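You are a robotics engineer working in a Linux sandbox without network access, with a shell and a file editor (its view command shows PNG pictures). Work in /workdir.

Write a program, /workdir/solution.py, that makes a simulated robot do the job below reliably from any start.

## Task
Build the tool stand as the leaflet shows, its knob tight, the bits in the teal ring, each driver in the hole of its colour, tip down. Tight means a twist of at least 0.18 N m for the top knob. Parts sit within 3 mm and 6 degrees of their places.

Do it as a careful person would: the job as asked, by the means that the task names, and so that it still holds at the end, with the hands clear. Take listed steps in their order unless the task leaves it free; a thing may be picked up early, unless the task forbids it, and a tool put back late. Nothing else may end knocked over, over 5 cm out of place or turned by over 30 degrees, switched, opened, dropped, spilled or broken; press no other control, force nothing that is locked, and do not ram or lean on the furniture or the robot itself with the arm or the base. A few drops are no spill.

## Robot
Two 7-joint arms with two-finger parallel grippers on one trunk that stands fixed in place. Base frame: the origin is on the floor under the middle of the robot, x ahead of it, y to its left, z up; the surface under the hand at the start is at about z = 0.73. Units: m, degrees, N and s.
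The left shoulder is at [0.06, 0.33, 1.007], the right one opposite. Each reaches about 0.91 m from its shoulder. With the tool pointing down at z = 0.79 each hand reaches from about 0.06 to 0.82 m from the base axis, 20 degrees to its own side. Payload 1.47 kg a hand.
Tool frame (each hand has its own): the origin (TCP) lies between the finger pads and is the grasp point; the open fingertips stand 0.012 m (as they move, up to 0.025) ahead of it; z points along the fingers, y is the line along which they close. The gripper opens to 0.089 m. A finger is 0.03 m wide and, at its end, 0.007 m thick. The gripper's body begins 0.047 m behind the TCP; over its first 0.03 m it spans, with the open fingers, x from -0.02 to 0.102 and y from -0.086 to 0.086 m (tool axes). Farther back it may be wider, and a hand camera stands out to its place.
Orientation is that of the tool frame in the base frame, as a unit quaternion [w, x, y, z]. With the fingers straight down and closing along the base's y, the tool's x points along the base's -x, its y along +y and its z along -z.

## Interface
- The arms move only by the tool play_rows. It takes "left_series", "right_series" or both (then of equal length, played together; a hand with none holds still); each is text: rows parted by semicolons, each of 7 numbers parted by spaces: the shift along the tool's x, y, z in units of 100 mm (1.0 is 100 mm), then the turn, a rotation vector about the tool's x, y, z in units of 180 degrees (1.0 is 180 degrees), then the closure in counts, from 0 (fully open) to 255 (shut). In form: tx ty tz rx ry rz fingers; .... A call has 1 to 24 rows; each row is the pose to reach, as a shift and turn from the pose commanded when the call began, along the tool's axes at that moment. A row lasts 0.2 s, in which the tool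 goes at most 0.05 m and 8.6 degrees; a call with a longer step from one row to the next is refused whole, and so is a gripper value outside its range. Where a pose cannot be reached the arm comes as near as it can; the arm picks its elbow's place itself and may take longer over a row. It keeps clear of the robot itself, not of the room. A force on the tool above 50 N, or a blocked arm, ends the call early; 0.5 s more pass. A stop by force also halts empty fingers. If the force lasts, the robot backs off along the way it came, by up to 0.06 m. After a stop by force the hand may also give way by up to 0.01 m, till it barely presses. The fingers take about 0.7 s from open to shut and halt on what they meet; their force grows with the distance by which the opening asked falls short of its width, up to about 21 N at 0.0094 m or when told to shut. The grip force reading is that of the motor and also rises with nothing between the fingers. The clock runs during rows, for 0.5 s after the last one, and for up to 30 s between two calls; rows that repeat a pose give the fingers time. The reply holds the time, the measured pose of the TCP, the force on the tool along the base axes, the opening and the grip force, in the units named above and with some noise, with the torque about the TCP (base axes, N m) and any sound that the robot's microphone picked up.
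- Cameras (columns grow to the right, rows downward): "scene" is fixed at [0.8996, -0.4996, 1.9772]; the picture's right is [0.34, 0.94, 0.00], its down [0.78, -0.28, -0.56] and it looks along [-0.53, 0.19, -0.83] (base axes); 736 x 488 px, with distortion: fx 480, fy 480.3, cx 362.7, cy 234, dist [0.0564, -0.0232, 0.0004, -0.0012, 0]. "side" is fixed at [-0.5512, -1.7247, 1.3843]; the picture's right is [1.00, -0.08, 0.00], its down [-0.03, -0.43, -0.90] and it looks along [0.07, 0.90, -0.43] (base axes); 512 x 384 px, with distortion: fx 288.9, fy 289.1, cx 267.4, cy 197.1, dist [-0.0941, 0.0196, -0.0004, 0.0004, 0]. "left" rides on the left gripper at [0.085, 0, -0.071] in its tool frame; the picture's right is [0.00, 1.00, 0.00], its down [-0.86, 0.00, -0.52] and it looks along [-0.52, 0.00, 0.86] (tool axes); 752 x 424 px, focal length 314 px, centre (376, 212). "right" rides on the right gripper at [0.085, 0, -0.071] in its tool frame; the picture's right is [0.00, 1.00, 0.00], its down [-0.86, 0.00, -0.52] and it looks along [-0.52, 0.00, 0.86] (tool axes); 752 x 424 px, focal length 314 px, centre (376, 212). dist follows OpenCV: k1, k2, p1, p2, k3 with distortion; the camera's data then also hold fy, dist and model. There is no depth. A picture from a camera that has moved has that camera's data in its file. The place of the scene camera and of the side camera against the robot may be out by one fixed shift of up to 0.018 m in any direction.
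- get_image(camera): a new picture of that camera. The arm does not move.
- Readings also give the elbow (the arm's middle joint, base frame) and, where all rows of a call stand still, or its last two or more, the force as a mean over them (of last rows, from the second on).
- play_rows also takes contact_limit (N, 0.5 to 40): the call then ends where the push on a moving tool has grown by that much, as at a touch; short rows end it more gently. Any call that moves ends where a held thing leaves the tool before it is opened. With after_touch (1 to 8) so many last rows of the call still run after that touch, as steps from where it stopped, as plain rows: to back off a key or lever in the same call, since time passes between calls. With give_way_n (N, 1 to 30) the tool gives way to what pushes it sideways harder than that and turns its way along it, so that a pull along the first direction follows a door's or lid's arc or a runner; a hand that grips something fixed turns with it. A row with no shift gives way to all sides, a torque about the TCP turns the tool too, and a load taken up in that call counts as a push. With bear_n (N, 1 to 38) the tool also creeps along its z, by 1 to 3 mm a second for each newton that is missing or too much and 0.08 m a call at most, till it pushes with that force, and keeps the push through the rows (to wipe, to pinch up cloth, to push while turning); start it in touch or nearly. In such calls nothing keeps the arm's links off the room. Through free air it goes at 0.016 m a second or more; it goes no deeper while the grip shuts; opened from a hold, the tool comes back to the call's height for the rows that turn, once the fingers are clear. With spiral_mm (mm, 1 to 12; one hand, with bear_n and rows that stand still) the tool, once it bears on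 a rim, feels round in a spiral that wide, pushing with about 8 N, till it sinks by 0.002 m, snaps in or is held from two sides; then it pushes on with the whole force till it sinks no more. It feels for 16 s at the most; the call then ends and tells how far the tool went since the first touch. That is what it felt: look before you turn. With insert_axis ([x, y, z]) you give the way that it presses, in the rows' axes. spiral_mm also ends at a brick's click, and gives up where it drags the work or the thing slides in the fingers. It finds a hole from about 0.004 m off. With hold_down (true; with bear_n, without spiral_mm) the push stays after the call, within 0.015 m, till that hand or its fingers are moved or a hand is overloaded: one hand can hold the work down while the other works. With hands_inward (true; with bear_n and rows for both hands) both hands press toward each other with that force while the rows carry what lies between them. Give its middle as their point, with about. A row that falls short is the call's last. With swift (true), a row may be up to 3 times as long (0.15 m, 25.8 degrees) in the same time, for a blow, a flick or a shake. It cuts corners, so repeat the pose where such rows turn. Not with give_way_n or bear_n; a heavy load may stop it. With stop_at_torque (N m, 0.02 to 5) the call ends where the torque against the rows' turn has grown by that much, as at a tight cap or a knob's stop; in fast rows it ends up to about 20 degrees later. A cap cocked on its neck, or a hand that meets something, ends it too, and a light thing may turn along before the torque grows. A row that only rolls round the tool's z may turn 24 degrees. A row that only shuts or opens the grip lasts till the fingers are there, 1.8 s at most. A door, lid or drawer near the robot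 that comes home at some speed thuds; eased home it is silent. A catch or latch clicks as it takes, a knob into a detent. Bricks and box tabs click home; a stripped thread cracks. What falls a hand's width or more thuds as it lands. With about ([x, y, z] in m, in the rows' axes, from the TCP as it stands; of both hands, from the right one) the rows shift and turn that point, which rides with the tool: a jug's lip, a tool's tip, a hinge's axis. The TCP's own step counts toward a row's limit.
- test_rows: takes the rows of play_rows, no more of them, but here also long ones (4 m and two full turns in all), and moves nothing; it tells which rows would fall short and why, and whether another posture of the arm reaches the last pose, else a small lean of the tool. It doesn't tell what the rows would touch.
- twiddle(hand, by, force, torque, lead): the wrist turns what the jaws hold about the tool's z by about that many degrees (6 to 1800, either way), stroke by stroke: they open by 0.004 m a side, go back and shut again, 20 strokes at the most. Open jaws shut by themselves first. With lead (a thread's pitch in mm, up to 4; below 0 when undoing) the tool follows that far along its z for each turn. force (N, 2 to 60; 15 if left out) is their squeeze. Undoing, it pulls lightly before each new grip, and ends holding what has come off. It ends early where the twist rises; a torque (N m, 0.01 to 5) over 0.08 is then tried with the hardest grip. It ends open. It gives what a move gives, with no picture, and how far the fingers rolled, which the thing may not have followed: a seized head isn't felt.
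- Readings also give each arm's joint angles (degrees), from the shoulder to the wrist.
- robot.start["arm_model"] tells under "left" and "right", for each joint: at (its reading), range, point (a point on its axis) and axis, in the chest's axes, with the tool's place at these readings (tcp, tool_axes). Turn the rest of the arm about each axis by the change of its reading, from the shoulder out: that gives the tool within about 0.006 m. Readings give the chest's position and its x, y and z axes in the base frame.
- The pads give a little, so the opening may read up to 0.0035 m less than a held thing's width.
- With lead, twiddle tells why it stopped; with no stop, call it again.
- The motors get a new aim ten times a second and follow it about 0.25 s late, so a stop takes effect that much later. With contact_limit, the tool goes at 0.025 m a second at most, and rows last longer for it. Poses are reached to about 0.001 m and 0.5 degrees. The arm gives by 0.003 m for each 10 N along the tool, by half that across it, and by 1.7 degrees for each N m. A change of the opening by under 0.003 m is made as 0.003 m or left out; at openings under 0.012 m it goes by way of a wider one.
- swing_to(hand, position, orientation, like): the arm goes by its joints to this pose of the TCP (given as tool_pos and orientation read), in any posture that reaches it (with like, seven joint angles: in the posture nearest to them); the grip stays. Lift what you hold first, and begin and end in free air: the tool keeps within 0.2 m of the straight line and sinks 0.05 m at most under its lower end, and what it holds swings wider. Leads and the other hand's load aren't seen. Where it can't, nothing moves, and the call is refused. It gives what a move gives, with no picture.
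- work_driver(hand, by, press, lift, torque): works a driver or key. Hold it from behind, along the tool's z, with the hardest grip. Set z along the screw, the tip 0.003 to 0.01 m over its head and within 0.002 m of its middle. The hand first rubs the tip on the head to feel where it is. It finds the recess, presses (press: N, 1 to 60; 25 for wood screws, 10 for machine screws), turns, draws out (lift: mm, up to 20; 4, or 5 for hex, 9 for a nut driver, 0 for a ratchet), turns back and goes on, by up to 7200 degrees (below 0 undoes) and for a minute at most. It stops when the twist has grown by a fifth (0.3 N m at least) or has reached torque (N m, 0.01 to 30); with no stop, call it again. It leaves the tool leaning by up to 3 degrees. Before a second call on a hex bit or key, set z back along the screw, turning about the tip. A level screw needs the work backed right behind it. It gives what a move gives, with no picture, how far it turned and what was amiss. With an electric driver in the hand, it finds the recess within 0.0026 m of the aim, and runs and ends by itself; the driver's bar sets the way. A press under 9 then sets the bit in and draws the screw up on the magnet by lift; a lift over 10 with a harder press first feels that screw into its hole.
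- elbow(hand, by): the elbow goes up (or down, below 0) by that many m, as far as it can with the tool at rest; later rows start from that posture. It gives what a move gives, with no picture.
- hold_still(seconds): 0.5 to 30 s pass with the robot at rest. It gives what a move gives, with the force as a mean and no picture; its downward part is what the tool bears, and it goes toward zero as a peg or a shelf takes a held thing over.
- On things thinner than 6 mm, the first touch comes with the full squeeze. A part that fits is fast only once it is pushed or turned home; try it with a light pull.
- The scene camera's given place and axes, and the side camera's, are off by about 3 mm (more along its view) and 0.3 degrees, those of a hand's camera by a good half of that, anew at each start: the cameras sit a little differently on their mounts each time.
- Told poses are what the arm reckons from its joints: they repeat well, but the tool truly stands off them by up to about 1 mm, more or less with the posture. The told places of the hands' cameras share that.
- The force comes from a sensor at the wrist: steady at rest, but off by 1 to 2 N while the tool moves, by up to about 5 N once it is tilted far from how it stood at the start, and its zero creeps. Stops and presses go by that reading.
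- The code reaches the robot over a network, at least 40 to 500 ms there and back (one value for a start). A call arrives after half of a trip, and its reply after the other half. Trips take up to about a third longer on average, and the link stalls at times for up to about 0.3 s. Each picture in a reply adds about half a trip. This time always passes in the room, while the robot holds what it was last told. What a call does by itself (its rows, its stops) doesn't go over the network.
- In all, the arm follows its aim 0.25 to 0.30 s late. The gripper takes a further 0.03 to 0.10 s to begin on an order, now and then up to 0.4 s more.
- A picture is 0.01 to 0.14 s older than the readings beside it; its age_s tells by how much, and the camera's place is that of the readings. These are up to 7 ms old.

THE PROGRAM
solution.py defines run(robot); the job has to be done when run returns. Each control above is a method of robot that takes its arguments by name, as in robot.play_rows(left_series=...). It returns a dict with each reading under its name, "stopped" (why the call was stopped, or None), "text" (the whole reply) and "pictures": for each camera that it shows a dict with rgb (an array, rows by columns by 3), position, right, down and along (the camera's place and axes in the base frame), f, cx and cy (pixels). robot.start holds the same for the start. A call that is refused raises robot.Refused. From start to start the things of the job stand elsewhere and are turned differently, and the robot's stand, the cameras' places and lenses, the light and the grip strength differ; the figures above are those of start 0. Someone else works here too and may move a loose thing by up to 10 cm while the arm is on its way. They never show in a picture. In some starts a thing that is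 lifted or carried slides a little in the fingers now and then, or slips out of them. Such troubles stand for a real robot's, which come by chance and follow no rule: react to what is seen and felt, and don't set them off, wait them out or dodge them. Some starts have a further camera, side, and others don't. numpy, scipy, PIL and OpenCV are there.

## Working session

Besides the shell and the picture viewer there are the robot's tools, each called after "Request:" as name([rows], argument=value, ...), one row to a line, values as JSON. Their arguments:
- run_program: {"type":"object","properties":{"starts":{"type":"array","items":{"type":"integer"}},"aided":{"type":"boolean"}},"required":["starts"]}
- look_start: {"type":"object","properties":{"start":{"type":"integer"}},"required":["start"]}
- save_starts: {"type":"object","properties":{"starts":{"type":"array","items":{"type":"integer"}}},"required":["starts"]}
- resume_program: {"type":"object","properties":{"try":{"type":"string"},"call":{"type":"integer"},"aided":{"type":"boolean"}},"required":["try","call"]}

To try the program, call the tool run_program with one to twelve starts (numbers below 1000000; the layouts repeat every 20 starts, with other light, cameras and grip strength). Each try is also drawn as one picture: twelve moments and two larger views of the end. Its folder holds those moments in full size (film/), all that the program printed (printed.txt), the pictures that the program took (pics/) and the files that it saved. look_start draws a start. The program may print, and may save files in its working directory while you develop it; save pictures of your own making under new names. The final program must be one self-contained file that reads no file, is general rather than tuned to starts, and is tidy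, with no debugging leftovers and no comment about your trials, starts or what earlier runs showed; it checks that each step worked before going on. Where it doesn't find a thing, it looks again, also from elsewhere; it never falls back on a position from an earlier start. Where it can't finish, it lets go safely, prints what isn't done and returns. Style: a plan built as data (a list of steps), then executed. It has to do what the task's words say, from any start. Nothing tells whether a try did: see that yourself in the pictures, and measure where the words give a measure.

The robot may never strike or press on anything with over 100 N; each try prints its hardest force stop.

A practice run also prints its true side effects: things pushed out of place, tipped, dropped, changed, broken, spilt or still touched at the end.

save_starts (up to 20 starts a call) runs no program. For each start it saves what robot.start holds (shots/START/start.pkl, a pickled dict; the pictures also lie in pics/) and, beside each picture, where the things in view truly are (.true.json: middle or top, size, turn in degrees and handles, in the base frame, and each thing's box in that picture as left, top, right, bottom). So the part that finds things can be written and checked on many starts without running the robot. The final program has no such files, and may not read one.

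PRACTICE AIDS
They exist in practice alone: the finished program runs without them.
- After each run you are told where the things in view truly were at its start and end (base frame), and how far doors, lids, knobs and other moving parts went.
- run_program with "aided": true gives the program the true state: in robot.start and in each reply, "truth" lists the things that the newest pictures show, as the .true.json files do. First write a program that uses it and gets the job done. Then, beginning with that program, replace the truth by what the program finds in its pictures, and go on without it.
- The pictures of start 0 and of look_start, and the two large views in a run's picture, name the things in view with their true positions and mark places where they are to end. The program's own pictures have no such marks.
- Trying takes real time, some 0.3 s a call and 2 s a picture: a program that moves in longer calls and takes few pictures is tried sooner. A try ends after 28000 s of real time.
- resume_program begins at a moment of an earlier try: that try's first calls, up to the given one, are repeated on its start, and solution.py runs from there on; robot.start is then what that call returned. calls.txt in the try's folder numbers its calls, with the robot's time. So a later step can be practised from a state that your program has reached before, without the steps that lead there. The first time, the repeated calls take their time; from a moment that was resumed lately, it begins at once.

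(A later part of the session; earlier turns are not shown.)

```bash
cd /workdir && sed -n 95,372p src/f_bench.py
```

```text
        return pose[2, 3] + max(0, relief.shortfall(placed, 12 * MM) + 0.012, TABLE + 0.04 - placed[:, 2].min())

    way = [start] + between(start, end, arm.sweep(start, end, wound), stride=0.01, twist=4)
    needed = np.array([clear_height(pose) for pose in way])
    needed = np.maximum(needed, np.maximum(np.r_[needed[1:], 0], np.r_[0, needed[:-1]]))
    heights = np.minimum(np.maximum.accumulate(needed), np.maximum.accumulate(needed[::-1])[::-1])
    for order in (slice(None), slice(None, None, -1)):
        slope = 0.02 * np.arange(len(way))
        heights[order] = np.maximum.accumulate(heights[order] + slope) - slope
    way = [raised(pose, height - pose[2, 3]) for pose, height in zip(way, heights)]
    poses = [start]
    for pose, following in zip(way, way[1:] + [None]):
        if len(poses) == 1 or following is None or not within_a_row(poses[-1], following):
            poses += between(poses[-1], pose)
    return poses[1:] + between(poses[-1], end)


# ---------------------------------------------------------------- the bench and what is on it

LOOSE_PARTS = {"well disc": WELL_DISC, "colour disc": COLOUR_DISC, "teal ring": BIT_RING,
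               "spacer tube": SPACER, "knob": KNOB}
MAT = (-0.205, 0.11), (-0.30, 0.30)
RESTING = (3, 3, 0.5, 0.05, 0.05, 2)
FIXED = (2, 2, 0.5, 0.05, 0.05, 0.3)
ANYHOW = (4, 4, 4, 8, 8, 8)


@dataclass(eq=False)
class Part(Body):
    """Its state is one of fixed, loose, stuck, racked, held, lost and placed; a lost part keeps the pose that it had last.

    slot is a rod's place in the rack; misses holds the places where the part seemed to be and was not, and tried the
    grips that failed on it.
    """
    name: str = ""
    kind: Kind = None
    state: str = "lost"
    slot: np.ndarray = None
    colour: str = None
    may_lean: bool = False
    misses: list = field(default_factory=list)
    tried: list = field(default_factory=list)

    @property
    def middle(self):
        return carry(self.pose, (0, 0, self.kind.height / 2 * MM))

    @property
    def points(self):
        return carry(self.pose, self.shape.points)

    def unmissed(self, places, also=()):
        """Whether the part may be at these places: it was not missed there twice, and they are none of these others."""
        reach, misses = (0.3 * self.kind.height if self.kind.is_rod else 15) * MM, [*self.misses, *also, *also]
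        return sum((np.linalg.norm(places - miss, axis=-1) < reach for miss in misses), np.zeros(places.shape[:-1])) < 2

    def is_at(self, pose, slack=3):
        """Whether the part is within this many mm of a pose, and leans no more than it can in its seat."""
        lean = 22 if self.kind is BIT else 5
        return np.linalg.norm(self.middle - carry(pose, self.kind.height / 2 * MM * Z)) < slack * MM and lean_of(self.pose) < lean


def new_part(name, kind, state="lost", slot=None):
    return Part(kind.shape, None, name, kind, state, slot)


class Bench:
    """The arms, and where everything is as far as they have seen."""

    def __init__(self, robot):
        self.robot = robot
        self.arms = [Arm(robot, side) for side in ("left", "right")]
        self.base, self.rack, self.leaflet = new_part("base", BASE), new_part("rack", RACK), new_part("leaflet", LEAFLET)
        parts = [self.base, self.rack] + [new_part(name, kind) for name, kind in LOOSE_PARTS.items()]
        for word, kind, places in (("bit", BIT, RACK_BITS), ("driver", DRIVER, RACK_DRIVERS)):
            parts += [new_part(f"{word} {k + 1}", kind, "racked", shift(*np.array([*place, RACK_FLOOR]) * MM))
                      for k, place in enumerate(places)]
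        self.parts = {part.name: part for part in parts}
        self.ground, self.hole_colours, self.stand_place = TABLE, None, None
        self.records, self.care = {}, {}

    @property
    def post(self):
        return None if self.base.pose is None else self.base.pose[:3, 3]

    def in_state(self, *states):
        return [part for part in self.parts.values() if part.state in states and part.pose is not None]

    def bodies(self, *left_out):
        return [part for part in self.in_state("fixed", "loose", "stuck", "racked", "placed") if part not in left_out]

    def loads(self):
        return [Body(arm.load.shape, arm.pose @ arm.hold) for arm in self.arms if arm.load is not None]

    def fill_rack(self):
        for part in self.parts.values():
            if part.state == "racked":
                part.pose = self.rack.pose @ part.slot

    def relief(self, *left_out):
        return Relief(self.bodies(*left_out), self.ground)

    def airspace(self):
        """The relief with room for the rods whose places are not known."""
        relief = self.relief()
        for kind in {part.kind for part in self.in_state("lost") if part.kind.is_rod}:
            relief.with_stray(kind)
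        return relief

    # ------------------------------------------------------------ moving about

    def other(self, arm):
        return self.arms[arm is self.arms[0]]

    def make_way(self, arm):
        if not self.resting(self.other(arm)):
            self.rest(self.other(arm))
        if arm.askew > 50 and arm.load is None:
            self.rest(arm)

    def travel(self, arm, end, opening=None):
        """Goes to a pose with the other arm out of the way."""
        self.make_way(arm)
        self.fly(arm, end, opening)

    def way_to(self, arm, end, opening=None):
        return route(arm, arm.pose, end, arm.wound, self.airspace(), arm.outline(opening or arm.opening))

    def fly(self, arm, end, opening=None):
        """The fingers open or close only once the hand is clear of what it was near. After a bump, all goes gently."""
        poses = self.way_to(arm, end, opening)
        if opening is not None:
            if self.airspace().shortfall(carry(arm.pose, hand_points(opening)), 6 * MM) > 0:
                arm.follow(poses[:np.argmax([pose[2, 3] for pose in poses]) + 1])
                poses = self.way_to(arm, end, opening)
            arm.set_opening(opening)
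        stop = arm.follow(poses, **self.care)
        if stop:
            if "force" in stop or "blocked" in stop:
                self.care = {"contact_limit": 10}
            raise Mishap(f"the {arm.side} arm stopped on its way: {stop}")

    def back_out(self, arm):
        """Takes a hand and its load from under whatever is above them."""
        start = raised(arm.pose, 3 * MM)
        directions = [Z, *unit(np.c_[polar(1, np.arange(0, 360, 20)), np.full(18, 0.25)])]
        way = self.relief().way_out(carry(start, arm.outline()), directions)
        log("back out", None if way is None else way / MM)
        if way is not None and way[:2].any():
            arm.move(start, shift(*way) @ start, stride=4 * MM, contact_limit=5)

    def resting(self, arm):
        return distance_between(arm.pose, arm.rest_pose) < 0.02

    def rest(self, arm):
        try:
            self.fly(arm, arm.rest_pose)
        except Mishap:
            arm.move(raised(arm.pose, max(0, 1.0 - arm.pose[2, 3])))
        if arm.askew > 15 or not self.resting(arm):
            arm.swing(arm.rest_pose)

    # ------------------------------------------------------------ looking

    def look(self, arm):
        return arm.look().balance(self.post)

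    def nearest_arms(self, place):
        empty = [arm for arm in self.arms if arm.load is None]
        return sorted(empty, key=lambda arm: np.linalg.norm(arm.shoulder - place) + 0.15 * self.resting(arm))

    def views_of(self, place, height, arms, swings=(25, 75, 130)):
        """Pictures of a place from this height above it, taken from one side after another."""
        for arm, swing in itertools.product(arms, swings):
            heading = arm.bearing(shift(*place) @ DOWN) + arm.sense * swing
            pose = tool_at(place + [*polar(-0.3 * height + 0.025, heading), height], heading, 0)
            pose = raised(pose, max(0, self.airspace().shortfall(carry(pose, hand_points(FULL_OPENING)), 12 * MM) + 0.012))
            if arm.strain(pose) < np.inf:
                self.travel(arm, pose, FULL_OPENING)
                yield self.look(arm)

    def overviews(self):
        """Pictures of the whole mat, the most useful first."""
        left, right = self.arms
        for arm, x, y, z, heading, tilt in [
                (left, -0.10, 0.13, 1.00, 5, 15), (right, -0.10, -0.19, 1.00, -5, 15),
                (right, 0.0, -0.33, 0.98, -25, 5), (left, -0.03, 0.06, 0.98, -10, 5),
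                (left, -0.02, 0.28, 0.97, 30, 10), (left, -0.17, 0.2, 0.97, 20, 20),
                (right, -0.17, -0.08, 0.97, 0, 20), (right, -0.05, -0.10, 0.99, -40, 0)]:
            pose = tool_at((self.post[0] + x, self.post[1] + y, z), heading, tilt)
            if arm.winding(pose, 0) < 12:
                pose = tool_at(pose[:3, 3], arm.bearing(pose) + 20 * arm.sense, tilt)
            if arm.strain(pose) < np.inf:
                self.travel(arm, pose, FULL_OPENING)
                yield self.look(arm)

    def choose_views(self, targets, aims, count, relief, others):
        """Arms and poses that show these points, each as near as there is room and where it adds most to the others."""
        hand, options, chosen = hand_points(FULL_OPENING), [], []
        for aim, heading, tilt in itertools.product(aims, range(0, 360, 20), (5, -15, -32)):
            for distance in (0.13, 0.16, 0.19, 0.22, 0.26, 0.3):
                pose = tool_at(aim, heading, tilt) @ shift(*-CAMERA_MOUNT[:3, 3] - distance * carry(turn(Y, -20), Z))
                arms = [arm for arm in self.arms if arm.strain(pose) < 6]
                if arms and relief.shortfall(carry(pose, hand), 12 * MM) < -0.02:
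                    view = arms[0].view_at(pose)
                    worth = view.shows(targets, others) / np.linalg.norm(view.eye - targets, axis=1)
                    worth *= 0.5 + np.linalg.norm(unit(view.eye - aim)[:2])
                    options += [(arm, pose, unit(view.eye - targets), worth / (1 + arm.strain(pose) / 10)) for arm in arms]
                    break
        while options and len(chosen) < count:
            options.sort(key=lambda option: option[3].sum() * (0.9 if self.resting(option[0]) else 1))
            arm, pose, sights, seen = options.pop()
            chosen.append((arm, pose))
            for _, _, other_sights, worth in options:
                worth *= np.where(seen > 0, np.clip(np.linalg.norm(other_sights - sights, axis=1), 0.1, 0.6), 1)
        return chosen

    def visit(self, views):
        """The pictures from those of these views that can be reached, by their place in the list."""
        order = [(self.resting(arm), arm.side, arm.winding(pose), k) for k, (arm, pose) in enumerate(views)]
        pictures = {}
        for *_, k in sorted(order):
            arm, pose = views[k]
            self.make_way(arm)
            if arm.can_follow(self.way_to(arm, pose, FULL_OPENING)):
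                self.fly(arm, pose, FULL_OPENING)
                pictures[k] = self.look(arm)
        return pictures

    def close_ups(self, part, pose, count):
        """Pictures from several sides of a part that is thought to have this pose."""
        others, state = self.bodies(part), part.state
        part.pose, part.state = pose, "loose"
        targets = carry(pose, np.outer(np.linspace(0, part.kind.height, 9) * MM, Z))
        targets[:, 2] = np.maximum(targets[:, 2], TABLE + 2 * MM)
        try:
            return list(self.visit(self.choose_views(targets, [part.middle], count, self.airspace().with_stray(BIT), others)).values())
        finally:
            part.state = state

    # ------------------------------------------------------------ keeping track of things

    def track(self, parts, pictures, doubt, enough=0.5):
        """Moves these parts, as one, to where the pictures show them; tells whether they do."""
        found = fit_about(shift(*parts[0].middle), parts, pictures, doubt, self.bodies(*parts) + self.loads())
        clear = found.support > enough and found.points > 8
        for part in parts * clear:
            part.pose = found.pose @ part.pose
        return clear

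    def track_rack(self, picture):
        self.track([self.rack], [picture], FIXED)
        self.fill_rack()

    def track_stand(self, pictures, doubt=RESTING):
        """The stand is loose on the mat; the bits and drivers in it go along without being fitted."""
        before, placed = self.base.pose, self.in_state("placed")
        seen = self.track([self.base] + [part for part in placed if not part.kind.is_rod], pictures, doubt, 0.45)
        for part in placed:
            if part.kind.is_rod:
                part.pose = self.base.pose @ inverse(before) @ part.pose
        return seen

    def measure_stand(self, arm):
        """Finds the stand from close by, in this arm's own reckoning. The bare post shows only faintly how it is turned."""
        pictures = list(self.views_of(self.post, 0.175, [arm], (15, 70))) or list(self.views_of(self.post, 0.175, [self.other(arm)]))
        if pictures and not self.track_stand(pictures):
            stand = [self.base] + self.in_state("placed")
            group, shifts = Group(stand, self.base.pose), grid((0, 0), (-0.12, 0.12), (-0.12, 0.12), 2 * MM) - TABLE * Z
            pose = shift(*shifts[sum(picture.rate(group, self.base.pose, shifts) for picture in pictures).argmax()]) @ self.base.pose
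            pose = max((pose @ turn(Z, degrees) for degrees in range(-40, 41, 2)),
                       key=lambda turned: sum(picture.rate(group, turned, np.zeros((1, 3)))[0] for picture in pictures))
            for part, member in zip(stand, group.members):
                part.pose = pose @ member.pose
        if not all(self.track_stand(pictures, (*RESTING[:5], 6)) for _ in range(2)):
            raise Mishap("the stand is not clearly seen")

    def read_colours(self, spots, pictures):
```

```bash
cd /workdir && sed -n 1,300p src/g_skills.py
```

```text
# ---------------------------------------------------------------- choosing how to hold a part

STEEPEST = 62


@dataclass(frozen=True)
class Seat:
    """Where a part belongs: a place (mm) on a host, how far above it the part begins to go in, and how near is home."""
    host: str
    place: tuple
    depth: float
    slack: float = 2.5

    def pose(self, bench):
        return bench.parts[self.host].pose @ shift(*np.array(self.place) * MM)


def hold_of(kind, grip, about):
    """The part's pose in the tool's frame; a round part is taken to be turned as suits the tool."""
    return inverse(grip.grasp(about * kind.keyed))


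def ways_to_seat(bench, arm, kind, grip, hold, seat, relief):
    """The costs and turns at which a part so held can go into its seat, the best first."""
    hand, ways = grip.hand(grip.release), []
    for about in ([0] if kind.keyed else range(0, 360, 10)) if slant_of(hold) < kind.slant else []:
        tool = seat.pose(bench) @ turn(Z, about) @ inverse(hold)
        cost = arm.strain(tool) + arm.strain(raised(tool, seat.depth * MM + 0.02))
        if cost < np.inf:
            ways.append((cost + relief.crowding(carry(tool, hand)), about))
    return sorted(way for way in ways if way[0] < np.inf)


def choose_turn(bench, arm, kind, grip, hold, seat, relief, lead=()):
    """The best of the ways to seat a part that the arm can follow after these leading poses, or None."""
    start, wound = (lead[-1], arm.winding(lead[-1])) if lead else (arm.pose, arm.wound)
    points, tried = np.r_[grip.hand(grip.release), carry(hold, kind.shape.points)], []
    for _, about in ways_to_seat(bench, arm, kind, grip, hold, seat, relief):
        if len(tried) < 6 and all(abs(wrapped(about - other)) > 25 for other in tried):
            tried.append(about)
            tool = seat.pose(bench) @ turn(Z, about) @ inverse(hold)
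            over = raised(tool, seat.depth * MM + 0.012)
            if arm.can_follow([*lead, *route(arm, start, over, wound, relief, points), *between(over, tool)]):
                return about
    return None


def ways_to_receive(kind, grip, hold):
    """The costs, grips and turns with which a second hand can take a part so held; only odd grips leave it room."""
    ways, turned = [], heading_of(inverse(hold))
    for taking, about in itertools.product(kind.grips if grip in kind.odd_grips else [], (turned, turned + 180)):
        hand = taking.hand(taking.gape)
        room = min(distance_from_hand(opening, carry(hold @ taking.grasp(about) @ shift(z=-back), hand))
                   for opening in (grip.width * MM, grip.release) for back in (0, 0.02))
        if room > 2 * MM:
            ways.append((taking.cost + 4 * MM / room, taking, about))
    return ways


def lean_to_lay(kind, grip, hold):
    """The first of a part's leans at which it can be put on a table when so held, or None."""
    for lean in kind.leans:
        tool = turn(Y, lean) @ inverse(hold)
        lowest = carry(turn(Y, lean), kind.shape.points)[:, 2].min()
        if slant_of(tool) <= STEEPEST and carry(tool, grip.hand(grip.release))[:, 2].min() > lowest - 0.5 * MM:
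            return lean
    return None


@lru_cache(None)
def detour(kind, grip):
    """The cost of getting from this grip to a better one, by way of the other hand or the table."""
    hold = hold_of(kind, grip, 0)
    if ways_to_receive(kind, grip, hold):
        return 22
    lean = lean_to_lay(kind, grip, hold)
    return np.inf if lean is None else 34 + 4 * kind.leans.index(lean) * (not kind.is_rod)


def way_in(part, grip, tool, relief):
    """From which shift the open fingers can slide on to the part, if possible from above; or None."""
    hand = carry(tool, hand_points(grip.gape))
    up = unit(Z - tool[:3, 1] * tool[2, 1])
    directions = [carry(turn(tool[:3, 1], side * degrees), up) for degrees in range(0, 76, 15) for side in (-1, 1)][1:]
    clear = min(part.points[:, 2].max() - hand[:, 2].min(), 0.025) + 5 * MM
    return relief.way_out(hand, [way for way in directions if way @ tool[:3, 2] < -0.3], clear)


def ways_to_pick(bench, part, seat, relief, grips):
    """The costs, arms, grips and turns with which a part can be picked up, and whether it can then be seated at once."""
    kind, options, onward = part.kind, [], {}
    for grip, about in itertools.product(grips, range(0, 360, 10)):
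        tool = part.pose @ grip.grasp(about)
        if slant_of(tool) > STEEPEST or abs(tool[2, 1]) > 0.5:
            continue
        strains = {arm: arm.strain(tool) + arm.strain(raised(tool, 0.06)) + 0.5 * bench.resting(arm) for arm in bench.arms}
        room = relief.crowding(carry(tool, grip.hand(grip.gape))) if min(strains.values()) < np.inf else np.inf
        for arm, strain in strains.items():
            cost = strain + room + grip.cost + 10 * abs(tool[2, 1]) + slant_of(tool) / 30 + 8 * part.tried.count(grip)
            if cost < np.inf:
                key = arm, grip, about * kind.keyed
                if key not in onward:
                    onward[key] = ways_to_seat(bench, arm, kind, grip, hold_of(kind, grip, about), seat, relief)
                options += [(cost + seating, arm, grip, about, True) for seating, _ in onward[key][:1]]
                options.append((cost + detour(kind, grip), arm, grip, about, False))
    return sorted((option for option in options if option[0] < np.inf), key=lambda option: option[0])


def choose_pick(bench, part, seat, grips):
    """The arm, grip, turn and way in with which a part is best picked up on its way to its seat, or None."""
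    kind, relief, tried = part.kind, bench.relief(part), []
    for cost, arm, grip, about, direct in ways_to_pick(bench, part, seat, relief, grips):
        tool = part.pose @ grip.grasp(about)
        if len(tried) > 30 or any((direct, arm) == other[:2] and np.linalg.norm(step_between(tool, other[2])[3:]) < 0.4 for other in tried):
            continue
        way = way_in(part, grip, tool, relief)
        log("option", round(cost, 1), direct, arm.side, about, grip, None if way is None else way / MM)
        if way is not None:
            tried.append((direct, arm, tool))
            bench.make_way(arm)
            lead = bench.way_to(arm, shift(*way) @ tool, grip.gape) + [tool]
            if arm.can_follow(lead) and not (
                    direct and choose_turn(bench, arm, kind, grip, hold_of(kind, grip, about), seat, relief, lead) is None):
                return arm, grip, about, way
    return None


# ---------------------------------------------------------------- taking parts and putting them down

MEETING_PLACE = (0.37, 0.0, 0.96)
LONGEST_SLIDE = 10


def lose(part, text):
    part.state = "lost"
    part.misses.append(part.middle)
    return Mishap(text)


def wrong_end(bit):
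    bit.pose, bit.state = bit.pose @ shift(z=BIT.height * MM) @ turn(Y, 180), "loose"
    return Mishap(f"the {bit.name} is the other way round")


def close_on(arm, part, grip, about):
    """Shuts the fingers; tells whether they hold the part, and if so notes how."""
    arm.open_to(0)
    log("gripped", arm.opening, arm.force)
    if not (2 if grip.roll else max(0.77 * grip.width, grip.width - 4.5)) < arm.opening / MM < grip.width + grip.spare + 2:
        return False
    hold, gripped = hold_of(part.kind, grip, about), np.array([0, 0, grip.height * MM])
    hold[:3, 3] += (carry(inverse(arm.pose) @ part.pose, gripped) - carry(hold, gripped)) * (1, 0, 1)
    part.state, arm.load, arm.grip, arm.hold = "held", part, grip, hold
    return True


def look_before_gripping(bench, arm, part):
    """Sees where a part is from just above it; a rod that has fallen is known better from the looks that found it."""
    if part.state == "racked":
        bench.track_rack(bench.look(arm))
    elif part.state == "placed":
        bench.track_stand([bench.look(arm)])
    elif not part.kind.is_rod:
        picture = bench.look(arm)
        if not bench.track([part], [picture], RESTING, 0.55):
            raise lose(part, f"the {part.name} is not where it was")
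        turned = best_turn(part.shape, part.pose, [picture], bench.bodies(part)) if part.kind.keyed else part.pose
        if np.degrees(np.linalg.norm(step_between(part.pose, turned)[3:])) > 10:
            part.pose = turned
            raise Mishap(f"the {part.name} is turned another way than it seemed")


def twist(bench, arm, by, torque):
    """Turns the held knob on its thread; tells whether the twist has reached this torque."""
    reply = arm.read(bench.robot.twiddle(hand=arm.side, by=by, force=15, torque=torque, lead=np.copysign(KNOB_PITCH, by)))
    log("twist", reply["stopped"])
    if not arm.still_holds:
        raise Mishap("the knob slipped out of the fingers")
    return "torque asked" in (reply["stopped"] or "")


def unscrew(bench, arm):
    """Turns the knob back until it follows a light pull; one that does not is left on its thread."""
    for _ in range(6):
        arm.open_to(0)
        start = arm.pose
        if not arm.move(raised(start, 5 * MM), stride=0.5 * MM, contact_limit=4):
            return
        arm.move(start)
        twist(bench, arm, -720, 2 * KNOB_TORQUE)
    let_go(arm, "lost")
    raise Mishap("the knob does not come off")


def ways_to_pinch(bench, bit):
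    """The costs, arms, grips and pairs of turns with which a standing bit can be pinched from two sides, the best first."""
    relief, options = bench.relief(bit), []
    for grip in TIP_PINCHES:
        tools = {about: bit.pose @ grip.grasp(about) for about in range(0, 450, 5)}
        room = {about: grip.cost + relief.crowding(carry(tool, grip.hand(grip.gape))) for about, tool in tools.items()}
        for arm, first, apart in itertools.product(bench.arms, range(0, 360, 5), (50, 90)):
            turns = first, first + apart
            cost = sum(room[about] + arm.strain(tools[about]) for about in turns) + 3 * bench.resting(arm) - apart / 10
            options.append((cost + abs(np.diff([arm.winding(tools[about]) for about in turns])[0]) / 50, arm, grip, turns))
    return sorted((option for option in options if option[0] < np.inf), key=lambda option: option[0])


def pinch(bench, bit, arm, grip, about):
    """Shuts the fingers on a standing bit and opens them again; returns the width felt (mm), or None if they bumped."""
    bench.fly(arm, raised(bit.pose @ grip.grasp(about), 0.015), grip.gape)
    look_before_gripping(bench, arm, bit)
    target, width = bit.pose @ grip.grasp(about), None
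    if not arm.move(raised(target, 0.012), target, stride=3 * MM, contact_limit=4):
        arm.open_to(0)
        width = arm.opening / MM
        arm.open_to(grip.gape)
    arm.move(raised(target, 0.015), stride=0.01)
    log("pinch", bit.name, about, grip.offset, width)
    return width


def true_up(bench, bit):
    """A bit may lean in its hole. Two pinches from different sides set it upright, and tell that its tip is up."""
    for _, arm, grip, turns in ways_to_pinch(bench, bit)[:12]:
        bench.make_way(arm)
        first, second = (bit.pose @ grip.grasp(about) for about in turns)
        if arm.can_follow(bench.way_to(arm, first, grip.gape) + between(first, second)):
            widths = [width for about in turns for width in [pinch(bench, bit, arm, grip, about)] if width is not None]
            if max(widths, default=0) < 1:
                raise lose(bit, f"the {bit.name} is not felt in its hole")
            if min(widths) > BIT_TIP:
                raise wrong_end(bit)
            break
    bit.may_lean = False


def pick(bench, part, arm, grip, about, way):
    part.tried.append(grip)
    hover = raised(shift(*way) @ part.pose @ grip.grasp(about), (7 if part.kind.is_rod else 25) * MM)
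    bench.travel(arm, hover, grip.gape)
    look_before_gripping(bench, arm, part)
    target, relief = part.pose @ grip.grasp(about), bench.relief(part)
    grazing = carry(target, hand_points(grip.gape))[:, 2].min() < part.points[:, 2].min() + 1.5 * MM
    poses = between(arm.pose, shift(*way) @ target, stride=4 * MM)
    poses += between(poses[-1], shift(*4 * MM * unit(way)) @ target, stride=4 * MM)
    poses += between(poses[-1], raised(target, -1.2 * MM * grazing), stride=(1 if grazing else 4) * MM)
    if arm.follow(poses, contact_limit=5) and distance_between(arm.pose, target) > 2.5 * MM:
        raise lose(part, f"the fingers met something on their way to the {part.name}")
    if not close_on(arm, part, grip, about):
        thin = part.kind is BIT and MM < arm.opening < grip.width * MM
        arm.open_to(grip.gape)
        raise wrong_end(part) if thin else lose(part, f"the fingers missed the {part.name}")
    part.misses.clear()
    part.tried.pop()
    if part.kind is KNOB and np.linalg.norm(part.middle[:2] - bench.post[:2]) < 8 * MM:
        unscrew(bench, arm)
    if part.kind.is_rod and lean_of(part.pose) < 25:
        lift = max(0.02, relief.shortfall(carry(part.pose, [(0, 0, 0)])) + 8 * MM) * part.pose[:3, 2]
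    else:
        bench.back_out(arm)
        lift = 0.02 * Z
    arm.move(shift(*lift) @ arm.pose, stride=0.01)
    check_hold(bench, arm)


def check_hold(bench, arm, picture=None):
    """Makes sure that the part is still held, and sees how far it has slid; a rod hardly shows between the pads."""
    part = arm.load
    if not arm.still_holds:
        raise Mishap(f"the {part.name} slipped out of the fingers")
    if not part.kind.is_rod:
        picture, doubt = picture or bench.look(arm), (3, 1, 3, 2, 3, 2) if part.kind.keyed else (3, 0.2, 3, 0.3, 3, 0.01)
        found = fit_about(picture.tool @ shift(z=0.015), [Body(part.shape, picture.tool @ arm.hold)], [picture], doubt)
        if found.support > 0.5:
            arm.hold = inverse(picture.tool) @ found.pose @ picture.tool @ arm.hold


def meet(bench, giver):
    """Holds the part out where the other hand can take it; returns that hand's grip and turn, or None."""
    taker, options = bench.other(giver), []
    for cost, grip, about in ways_to_receive(giver.load.kind, giver.grip, giver.hold):
        taken = giver.hold @ grip.grasp(about)
        for heading, tilt in itertools.product(range(0, 360, 15), range(-90, 91, 15)):
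            given = tool_at(MEETING_PLACE, heading, tilt)
            tools = (giver, given), (taker, given @ taken), (taker, given @ taken @ shift(z=-0.1))
            awkward = sum(arm.strain(tool) + (slant_of(tool) / 45) ** 2 + 4 * arm.sense * tool[1, 2] for arm, tool in tools)
            options.append((cost + awkward, given, given @ taken, grip, about))
    for cost, given, taken, grip, about in sorted(options, key=lambda option: option[0])[:20]:
        log("meeting", round(cost, 1), given[:3, 2], taken[:3, 2], about, grip)
        bench.make_way(giver)
        if cost < np.inf and giver.can_follow(bench.way_to(giver, given)):
            bench.fly(giver, given)
            if taker.can_follow(bench.way_to(taker, taken @ shift(z=-0.1)) + between(taken @ shift(z=-0.1), taken)):
                return grip, about
    return None


def hand_over(bench, giver, grip, about):
```

```bash
cd /workdir && sed -n 300,560p src/g_skills.py
```

```text
def hand_over(bench, giver, grip, about):
    """The other hand takes the part by its top, so that it can be put in upright."""
    part, taker = giver.load, bench.other(giver)
    check_hold(bench, giver)
    part.pose = giver.pose @ giver.hold
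    target = part.pose @ grip.grasp(about)
    bench.fly(taker, target @ shift(z=-0.1), grip.gape)
    taker.move(target @ shift(z=-0.035))
    met = taker.move(target, stride=3 * MM, contact_limit=6) and distance_between(taker.pose, target) > 3 * MM
    if met or not close_on(taker, part, grip, about):
        taker.open_to(grip.gape)
        taker.move(taker.pose @ shift(z=-0.1))
        return put_down(bench, giver)
    giver.load = None
    giver.open_to(giver.grip.release)
    giver.move(giver.pose @ shift(z=-0.015), stride=5 * MM)
    giver.move(giver.pose @ shift(z=-0.08))
    check_hold(bench, taker)


def let_go(arm, state):
    part = arm.load
    part.pose, part.state, arm.load = arm.pose @ arm.hold, state, None
    arm.open_to(arm.grip.release)
    arm.move(raised(arm.pose, 0.045), stride=0.01)


def put_down(bench, arm):
    """Sets the held part on the open mat, a keyed part turned as on the post."""
    check_hold(bench, arm)
    part, kind, relief = arm.load, arm.load.kind, bench.relief()
    lean, rim = lean_to_lay(kind, arm.grip, arm.hold), max(kind.radius, kind.height / 2) * MM + 0.025
    places = grid(bench.post, *((low + rim, high - rim) for low, high in MAT), 0.02)
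    worth = np.minimum(relief.room(places), rim + 0.07) - 0.1 * np.linalg.norm(places - arm.shoulder - 0.3 * X, axis=1)
    points, options = arm.outline(arm.grip.release), []
    for place, heading in itertools.product(places[np.argsort(-worth)[:6]], range(0, 360, 15) if lean is not None else []):
        pose = shift(*place) @ turn(Z, heading) @ turn(Y, lean) @ shift(z=-kind.height / 2 * MM)
        tool = pose @ inverse(arm.hold)
        tool = raised(tool, TABLE + MM - carry(tool, points)[:, 2].min())
        askew = abs(wrapped(heading - yaw_of(bench.base.pose))) * kind.keyed
        options.append((arm.strain(tool) + relief.crowding(carry(tool, points)) + askew / 15, tool))
    bench.make_way(arm)
    for cost, tool in sorted(options, key=lambda option: option[0])[:12]:
        if cost < np.inf and arm.can_follow(bench.way_to(arm, tool)):
            bench.fly(arm, raised(tool, 0.015))
            arm.move(raised(tool, -4 * MM), stride=1.5 * MM, contact_limit=4)
            return let_go(arm, "lost")
    raise Mishap(f"there is no room to put the {part.name} down")


def move_stand(bench, place):
    """Carries the whole stand by its knob to a place on the mat, just clear of it."""
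    def tools(about):
        tool = knob.pose @ grip.grasp(about)
        return tool, shift(*(place - bench.post) * (1, 1, 0)) @ tool

    def cost(arm, about):
        return sum(map(arm.strain, tools(about))) + abs(np.diff([arm.winding(tool) for tool in tools(about)])[0]) / 20 \
            + relief.crowding(carry(tools(about)[0], grip.hand(grip.release)))

    knob, grip, stand = bench.parts["knob"], KNOB.grips[0], [bench.base] + bench.in_state("placed")
    relief = bench.relief(knob)
    arm, about = min(itertools.product(bench.arms, range(0, 360, 10)), key=lambda option: cost(*option))
    bench.measure_stand(arm)
    start, end = tools(about)
    if cost(arm, about) == np.inf or not arm.can_follow(bench.way_to(arm, start, grip.release) + between(start, end)):
        raise Mishap("the stand cannot be moved")
    bench.travel(arm, raised(start, 0.025), grip.release)
    if not arm.move(start, stride=3 * MM, contact_limit=5):
        arm.open_to(0)
        if abs(arm.opening / MM - grip.width) < 4:
            arm.move(raised(start, 7 * MM), stride=2 * MM) or arm.move(raised(end, 7 * MM), stride=6 * MM)
            arm.move(raised(arm.pose, start[2, 3] - arm.pose[2, 3]), stride=2 * MM, contact_limit=15)
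            for part in stand:
                part.pose = shift(*(arm.pose - start)[:2, 3]) @ part.pose
        arm.open_to(grip.release)
    arm.move(raised(arm.pose, 0.045), stride=0.01)
    bench.measure_stand(arm)
    log("stand moved", (bench.post - place) / MM, yaw_of(bench.base.pose))


def move_stand_from(bench, part):
    """Moves the stand away from a rod that has fallen too near it for the hand; tells whether it did."""
    toward, relief = part.middle - bench.post, bench.relief(bench.base, *bench.in_state("placed"))
    if bench.stand_place is not None or not 0.058 < np.linalg.norm(toward[:2]) < 0.16:
        return False
    foot = bench.post + np.c_[polar(BASE.radius * MM, np.arange(0, 360, 10)), np.full(36, 2 * MM)]
    ways = [way for way in np.c_[polar(0.11, np.arange(75, 286, 15)), np.zeros(15)] if way @ toward < 0
            and all(relief.shortfall(foot[(foot - bench.post) @ way > 0] + share * way, 0.01) < 0 for share in (0.25, 0.5, 0.75, 1))]
    if ways:
        bench.stand_place = bench.post
        move_stand(bench, bench.post + min(ways, key=lambda way: way @ toward))
    return bool(ways)


def return_stand(bench):
    """Puts the stand back where it stood, if it was moved away."""
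    if bench.stand_place is not None:
        move_stand(bench, bench.stand_place)
        if np.linalg.norm(bench.post - bench.stand_place) > 5 * MM:
            raise Mishap("the stand is not back in its place")
        bench.stand_place = None


def plan_pick(bench, part, seat):
    """How to pick a part up: in a proper grip, if need be with the stand out of the way, or else crudely."""
    kind = part.kind
    choice = choose_pick(bench, part, seat, [*kind.grips, *kind.odd_grips])
    if choice is None and kind.is_rod and move_stand_from(bench, part):
        choice = choose_pick(bench, part, seat, [*kind.grips, *kind.odd_grips])
    choice = choice or choose_pick(bench, part, seat, kind.crude_grips)
    if choice is None:
        part.state = "stuck"
        raise Mishap(f"there is no room to grip the {part.name}")
    return choice


def take(bench, part, seat):
    """Gets the part into a hand that can seat it; returns that arm and the turn at which it does."""
    for _ in range(8):
        arm = next((arm for arm in bench.arms if arm.load is part), None)
        if arm is None:
            if part.state == "lost":
                find_again(bench, part)
            if part.state == "racked" and part.may_lean:
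                true_up(bench, part)
            arm, *choice = plan_pick(bench, part, seat)
            if seat.host == "base":
                bench.measure_stand(arm)
            pick(bench, part, arm, *choice)
        bench.make_way(arm)
        about = choose_turn(bench, arm, part.kind, arm.grip, arm.hold, seat, bench.relief())
        if about is not None:
            return arm, about
        meeting = meet(bench, arm)
        hand_over(bench, arm, *meeting) if meeting else put_down(bench, arm)
    raise Mishap(f"no grip on the {part.name} suits its seat")


# ---------------------------------------------------------------- putting parts in place

def bring(bench, part, seat):
    """Carries the part to just above its seat and looks at both; returns the arm and the part's pose once it is home."""
    arm, about = take(bench, part, seat)
    on_seat = turn(Z, about) @ inverse(arm.hold)
    bench.travel(arm, raised(seat.pose(bench) @ on_seat, seat.depth * MM + 0.012))
    picture = bench.look(arm)
    check_hold(bench, arm, picture)
    if seat.host == "rack":
        bench.track_rack(picture)
    elif not part.kind.keyed:
        if not bench.track_stand([picture]):
            bench.measure_stand(bench.other(arm))
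            bench.travel(arm, raised(seat.pose(bench) @ on_seat, seat.depth * MM + 0.012))
        elif part.kind.is_rod:
            bench.track([bench.parts[seat.host]], [picture], (0.5, 0.5, 0.3, 0.05, 0.05, 1))
    return arm, seat.pose(bench) @ turn(Z, about)


def gap_over(arm, home):
    return (arm.pose @ arm.hold - home)[2, 3] / MM


def lower(arm, home, depth):
    """Lowers the held part until it bears; returns how far (mm) it stays above its seat, below 0 if it met nothing."""
    seated = home @ inverse(arm.hold)
    poses = between(arm.pose, raised(seated, (depth + 3) * MM), stride=3 * MM)
    poses += between(poses[-1], raised(seated, 3 * MM), stride=(1.5 if depth < 20 else 3) * MM)
    poses += between(poses[-1], raised(seated, -7 * MM), stride=1 * MM)
    stop = arm.follow(poses, contact_limit=5)
    log("lower", bool(stop), (arm.pose[:3, 3] - seated[:3, 3]) / MM, arm.force, arm.torque)
    return gap_over(arm, home)


def lower_on(arm, home):
    """A bump on the way stops a part that is free to go on, so it is lowered again as long as it sinks."""
    gap, before = gap_over(arm, home), np.inf
    while 1.5 < gap < before - 0.7 and arm.still_holds:
        arm.move(raised(arm.pose, -(gap + 7) * MM), stride=(1 if gap < 10 else 2) * MM, contact_limit=6)
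        gap, before = gap_over(arm, home), gap
        log("lower on", (arm.pose @ arm.hold - home)[:3, 3] / MM, arm.force, arm.torque)
    return gap


def feel_round(arm, width):
    """Feels round for the opening with the held part."""
    arm.follow([arm.pose] * 2, bear_n=8, spiral_mm=width, insert_axis=(-arm.pose[2, :3]).tolist())
    log("spiral", arm.force, arm.torque)


def withdraw(bench, arm, home, seat, text):
    """Lifts a part off a seat that it did not go into. It is put down so that it is taken anew; a driver goes by the rack."""
    part = arm.load
    arm.move(raised(arm.pose, max(seat.depth - gap_over(arm, home) + 8, 5) * MM), stride=5 * MM)
    if part.kind is not DRIVER or seat.host == "rack":
        put_down(bench, arm)
    return Mishap(f"the {part.name} {text}")


def insert(bench, part, seat, state):
    """A part that bears too early may have slid in the fingers; with a driver, that shows only once it is let go."""
    arm, home = bring(bench, part, seat)
    lower(arm, home, seat.depth)
    if lower_on(arm, home) > seat.slack:
        check_hold(bench, arm)
    if gap_over(arm, home) > seat.slack:
        feel_round(arm, 2 if part.kind is DRIVER else 3.5)
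    gap = lower_on(arm, home)
    if not arm.still_holds:
        raise Mishap(f"the {part.name} slipped out of the fingers")
    if not -5.5 < gap < (LONGEST_SLIDE if part.kind is DRIVER else seat.slack):
        raise withdraw(bench, arm, home, seat, "did not go home")
    let_go(arm, state if gap < seat.slack else "lost")
    part.pose = seat.pose(bench)
    return arm


def is_caught(arm):
    """Whether the held bit, lifted a little, meets a wall on either side."""
    start, forces = raised(arm.pose, MM), []
    for side in (1, -1):
        arm.move(start, start @ shift(y=side * 2.5 * MM), stride=1.3 * MM)
        forces.append(arm.force @ start[:3, 1])
    arm.move(start, stride=1.3 * MM)
    log("caught", np.round(forces, 1))
    return forces[1] - forces[0] > 1.4


def insert_bit(bench, bit, seat):
    """Unless a bit comes straight from the rack and sinks all the way, it is let go only once it is felt in its hole."""
    arm, home = bring(bench, bit, seat)
    lower(arm, home, seat.depth)
    bit.may_lean |= abs(lower_on(arm, home)) > 2
    for width in (3, 5, None):
        caught = arm.still_holds and (not bit.may_lean or is_caught(arm))
        if not arm.still_holds:
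            raise Mishap(f"the {bit.name} slipped out of the fingers")
        if caught:
            break
        if width is None or gap_over(arm, home) < -5:
            raise withdraw(bench, arm, home, seat, "did not go home")
        feel_round(arm, width)
    if bit.may_lean:
        arm.move(raised(arm.pose, -8 * MM), stride=MM, contact_limit=4)
    let_go(arm, "placed")
    bit.pose = seat.pose(bench)


def check_placed(bench, arm, part, seat):
    """Sees that a part of the stand sits on the post, if need be from elsewhere."""
    others = bench.views_of(bench.post, 0.175, bench.nearest_arms(bench.post))
    for picture in itertools.chain([bench.look(arm)], others):
        bench.track_stand([picture])
        seen = bench.track([part], [picture], (1, 1, 2, 0.1, 0.1, 2 if part.kind.keyed else 0.01), 0.45)
        if seen and distance_between(part.pose, seat.pose(bench)) < 3 * MM:
            part.pose = part.pose if part.kind.keyed else seat.pose(bench)
            return
        part.pose = seat.pose(bench)
    raise lose(part, f"the {part.name} is not seen in its place")
```

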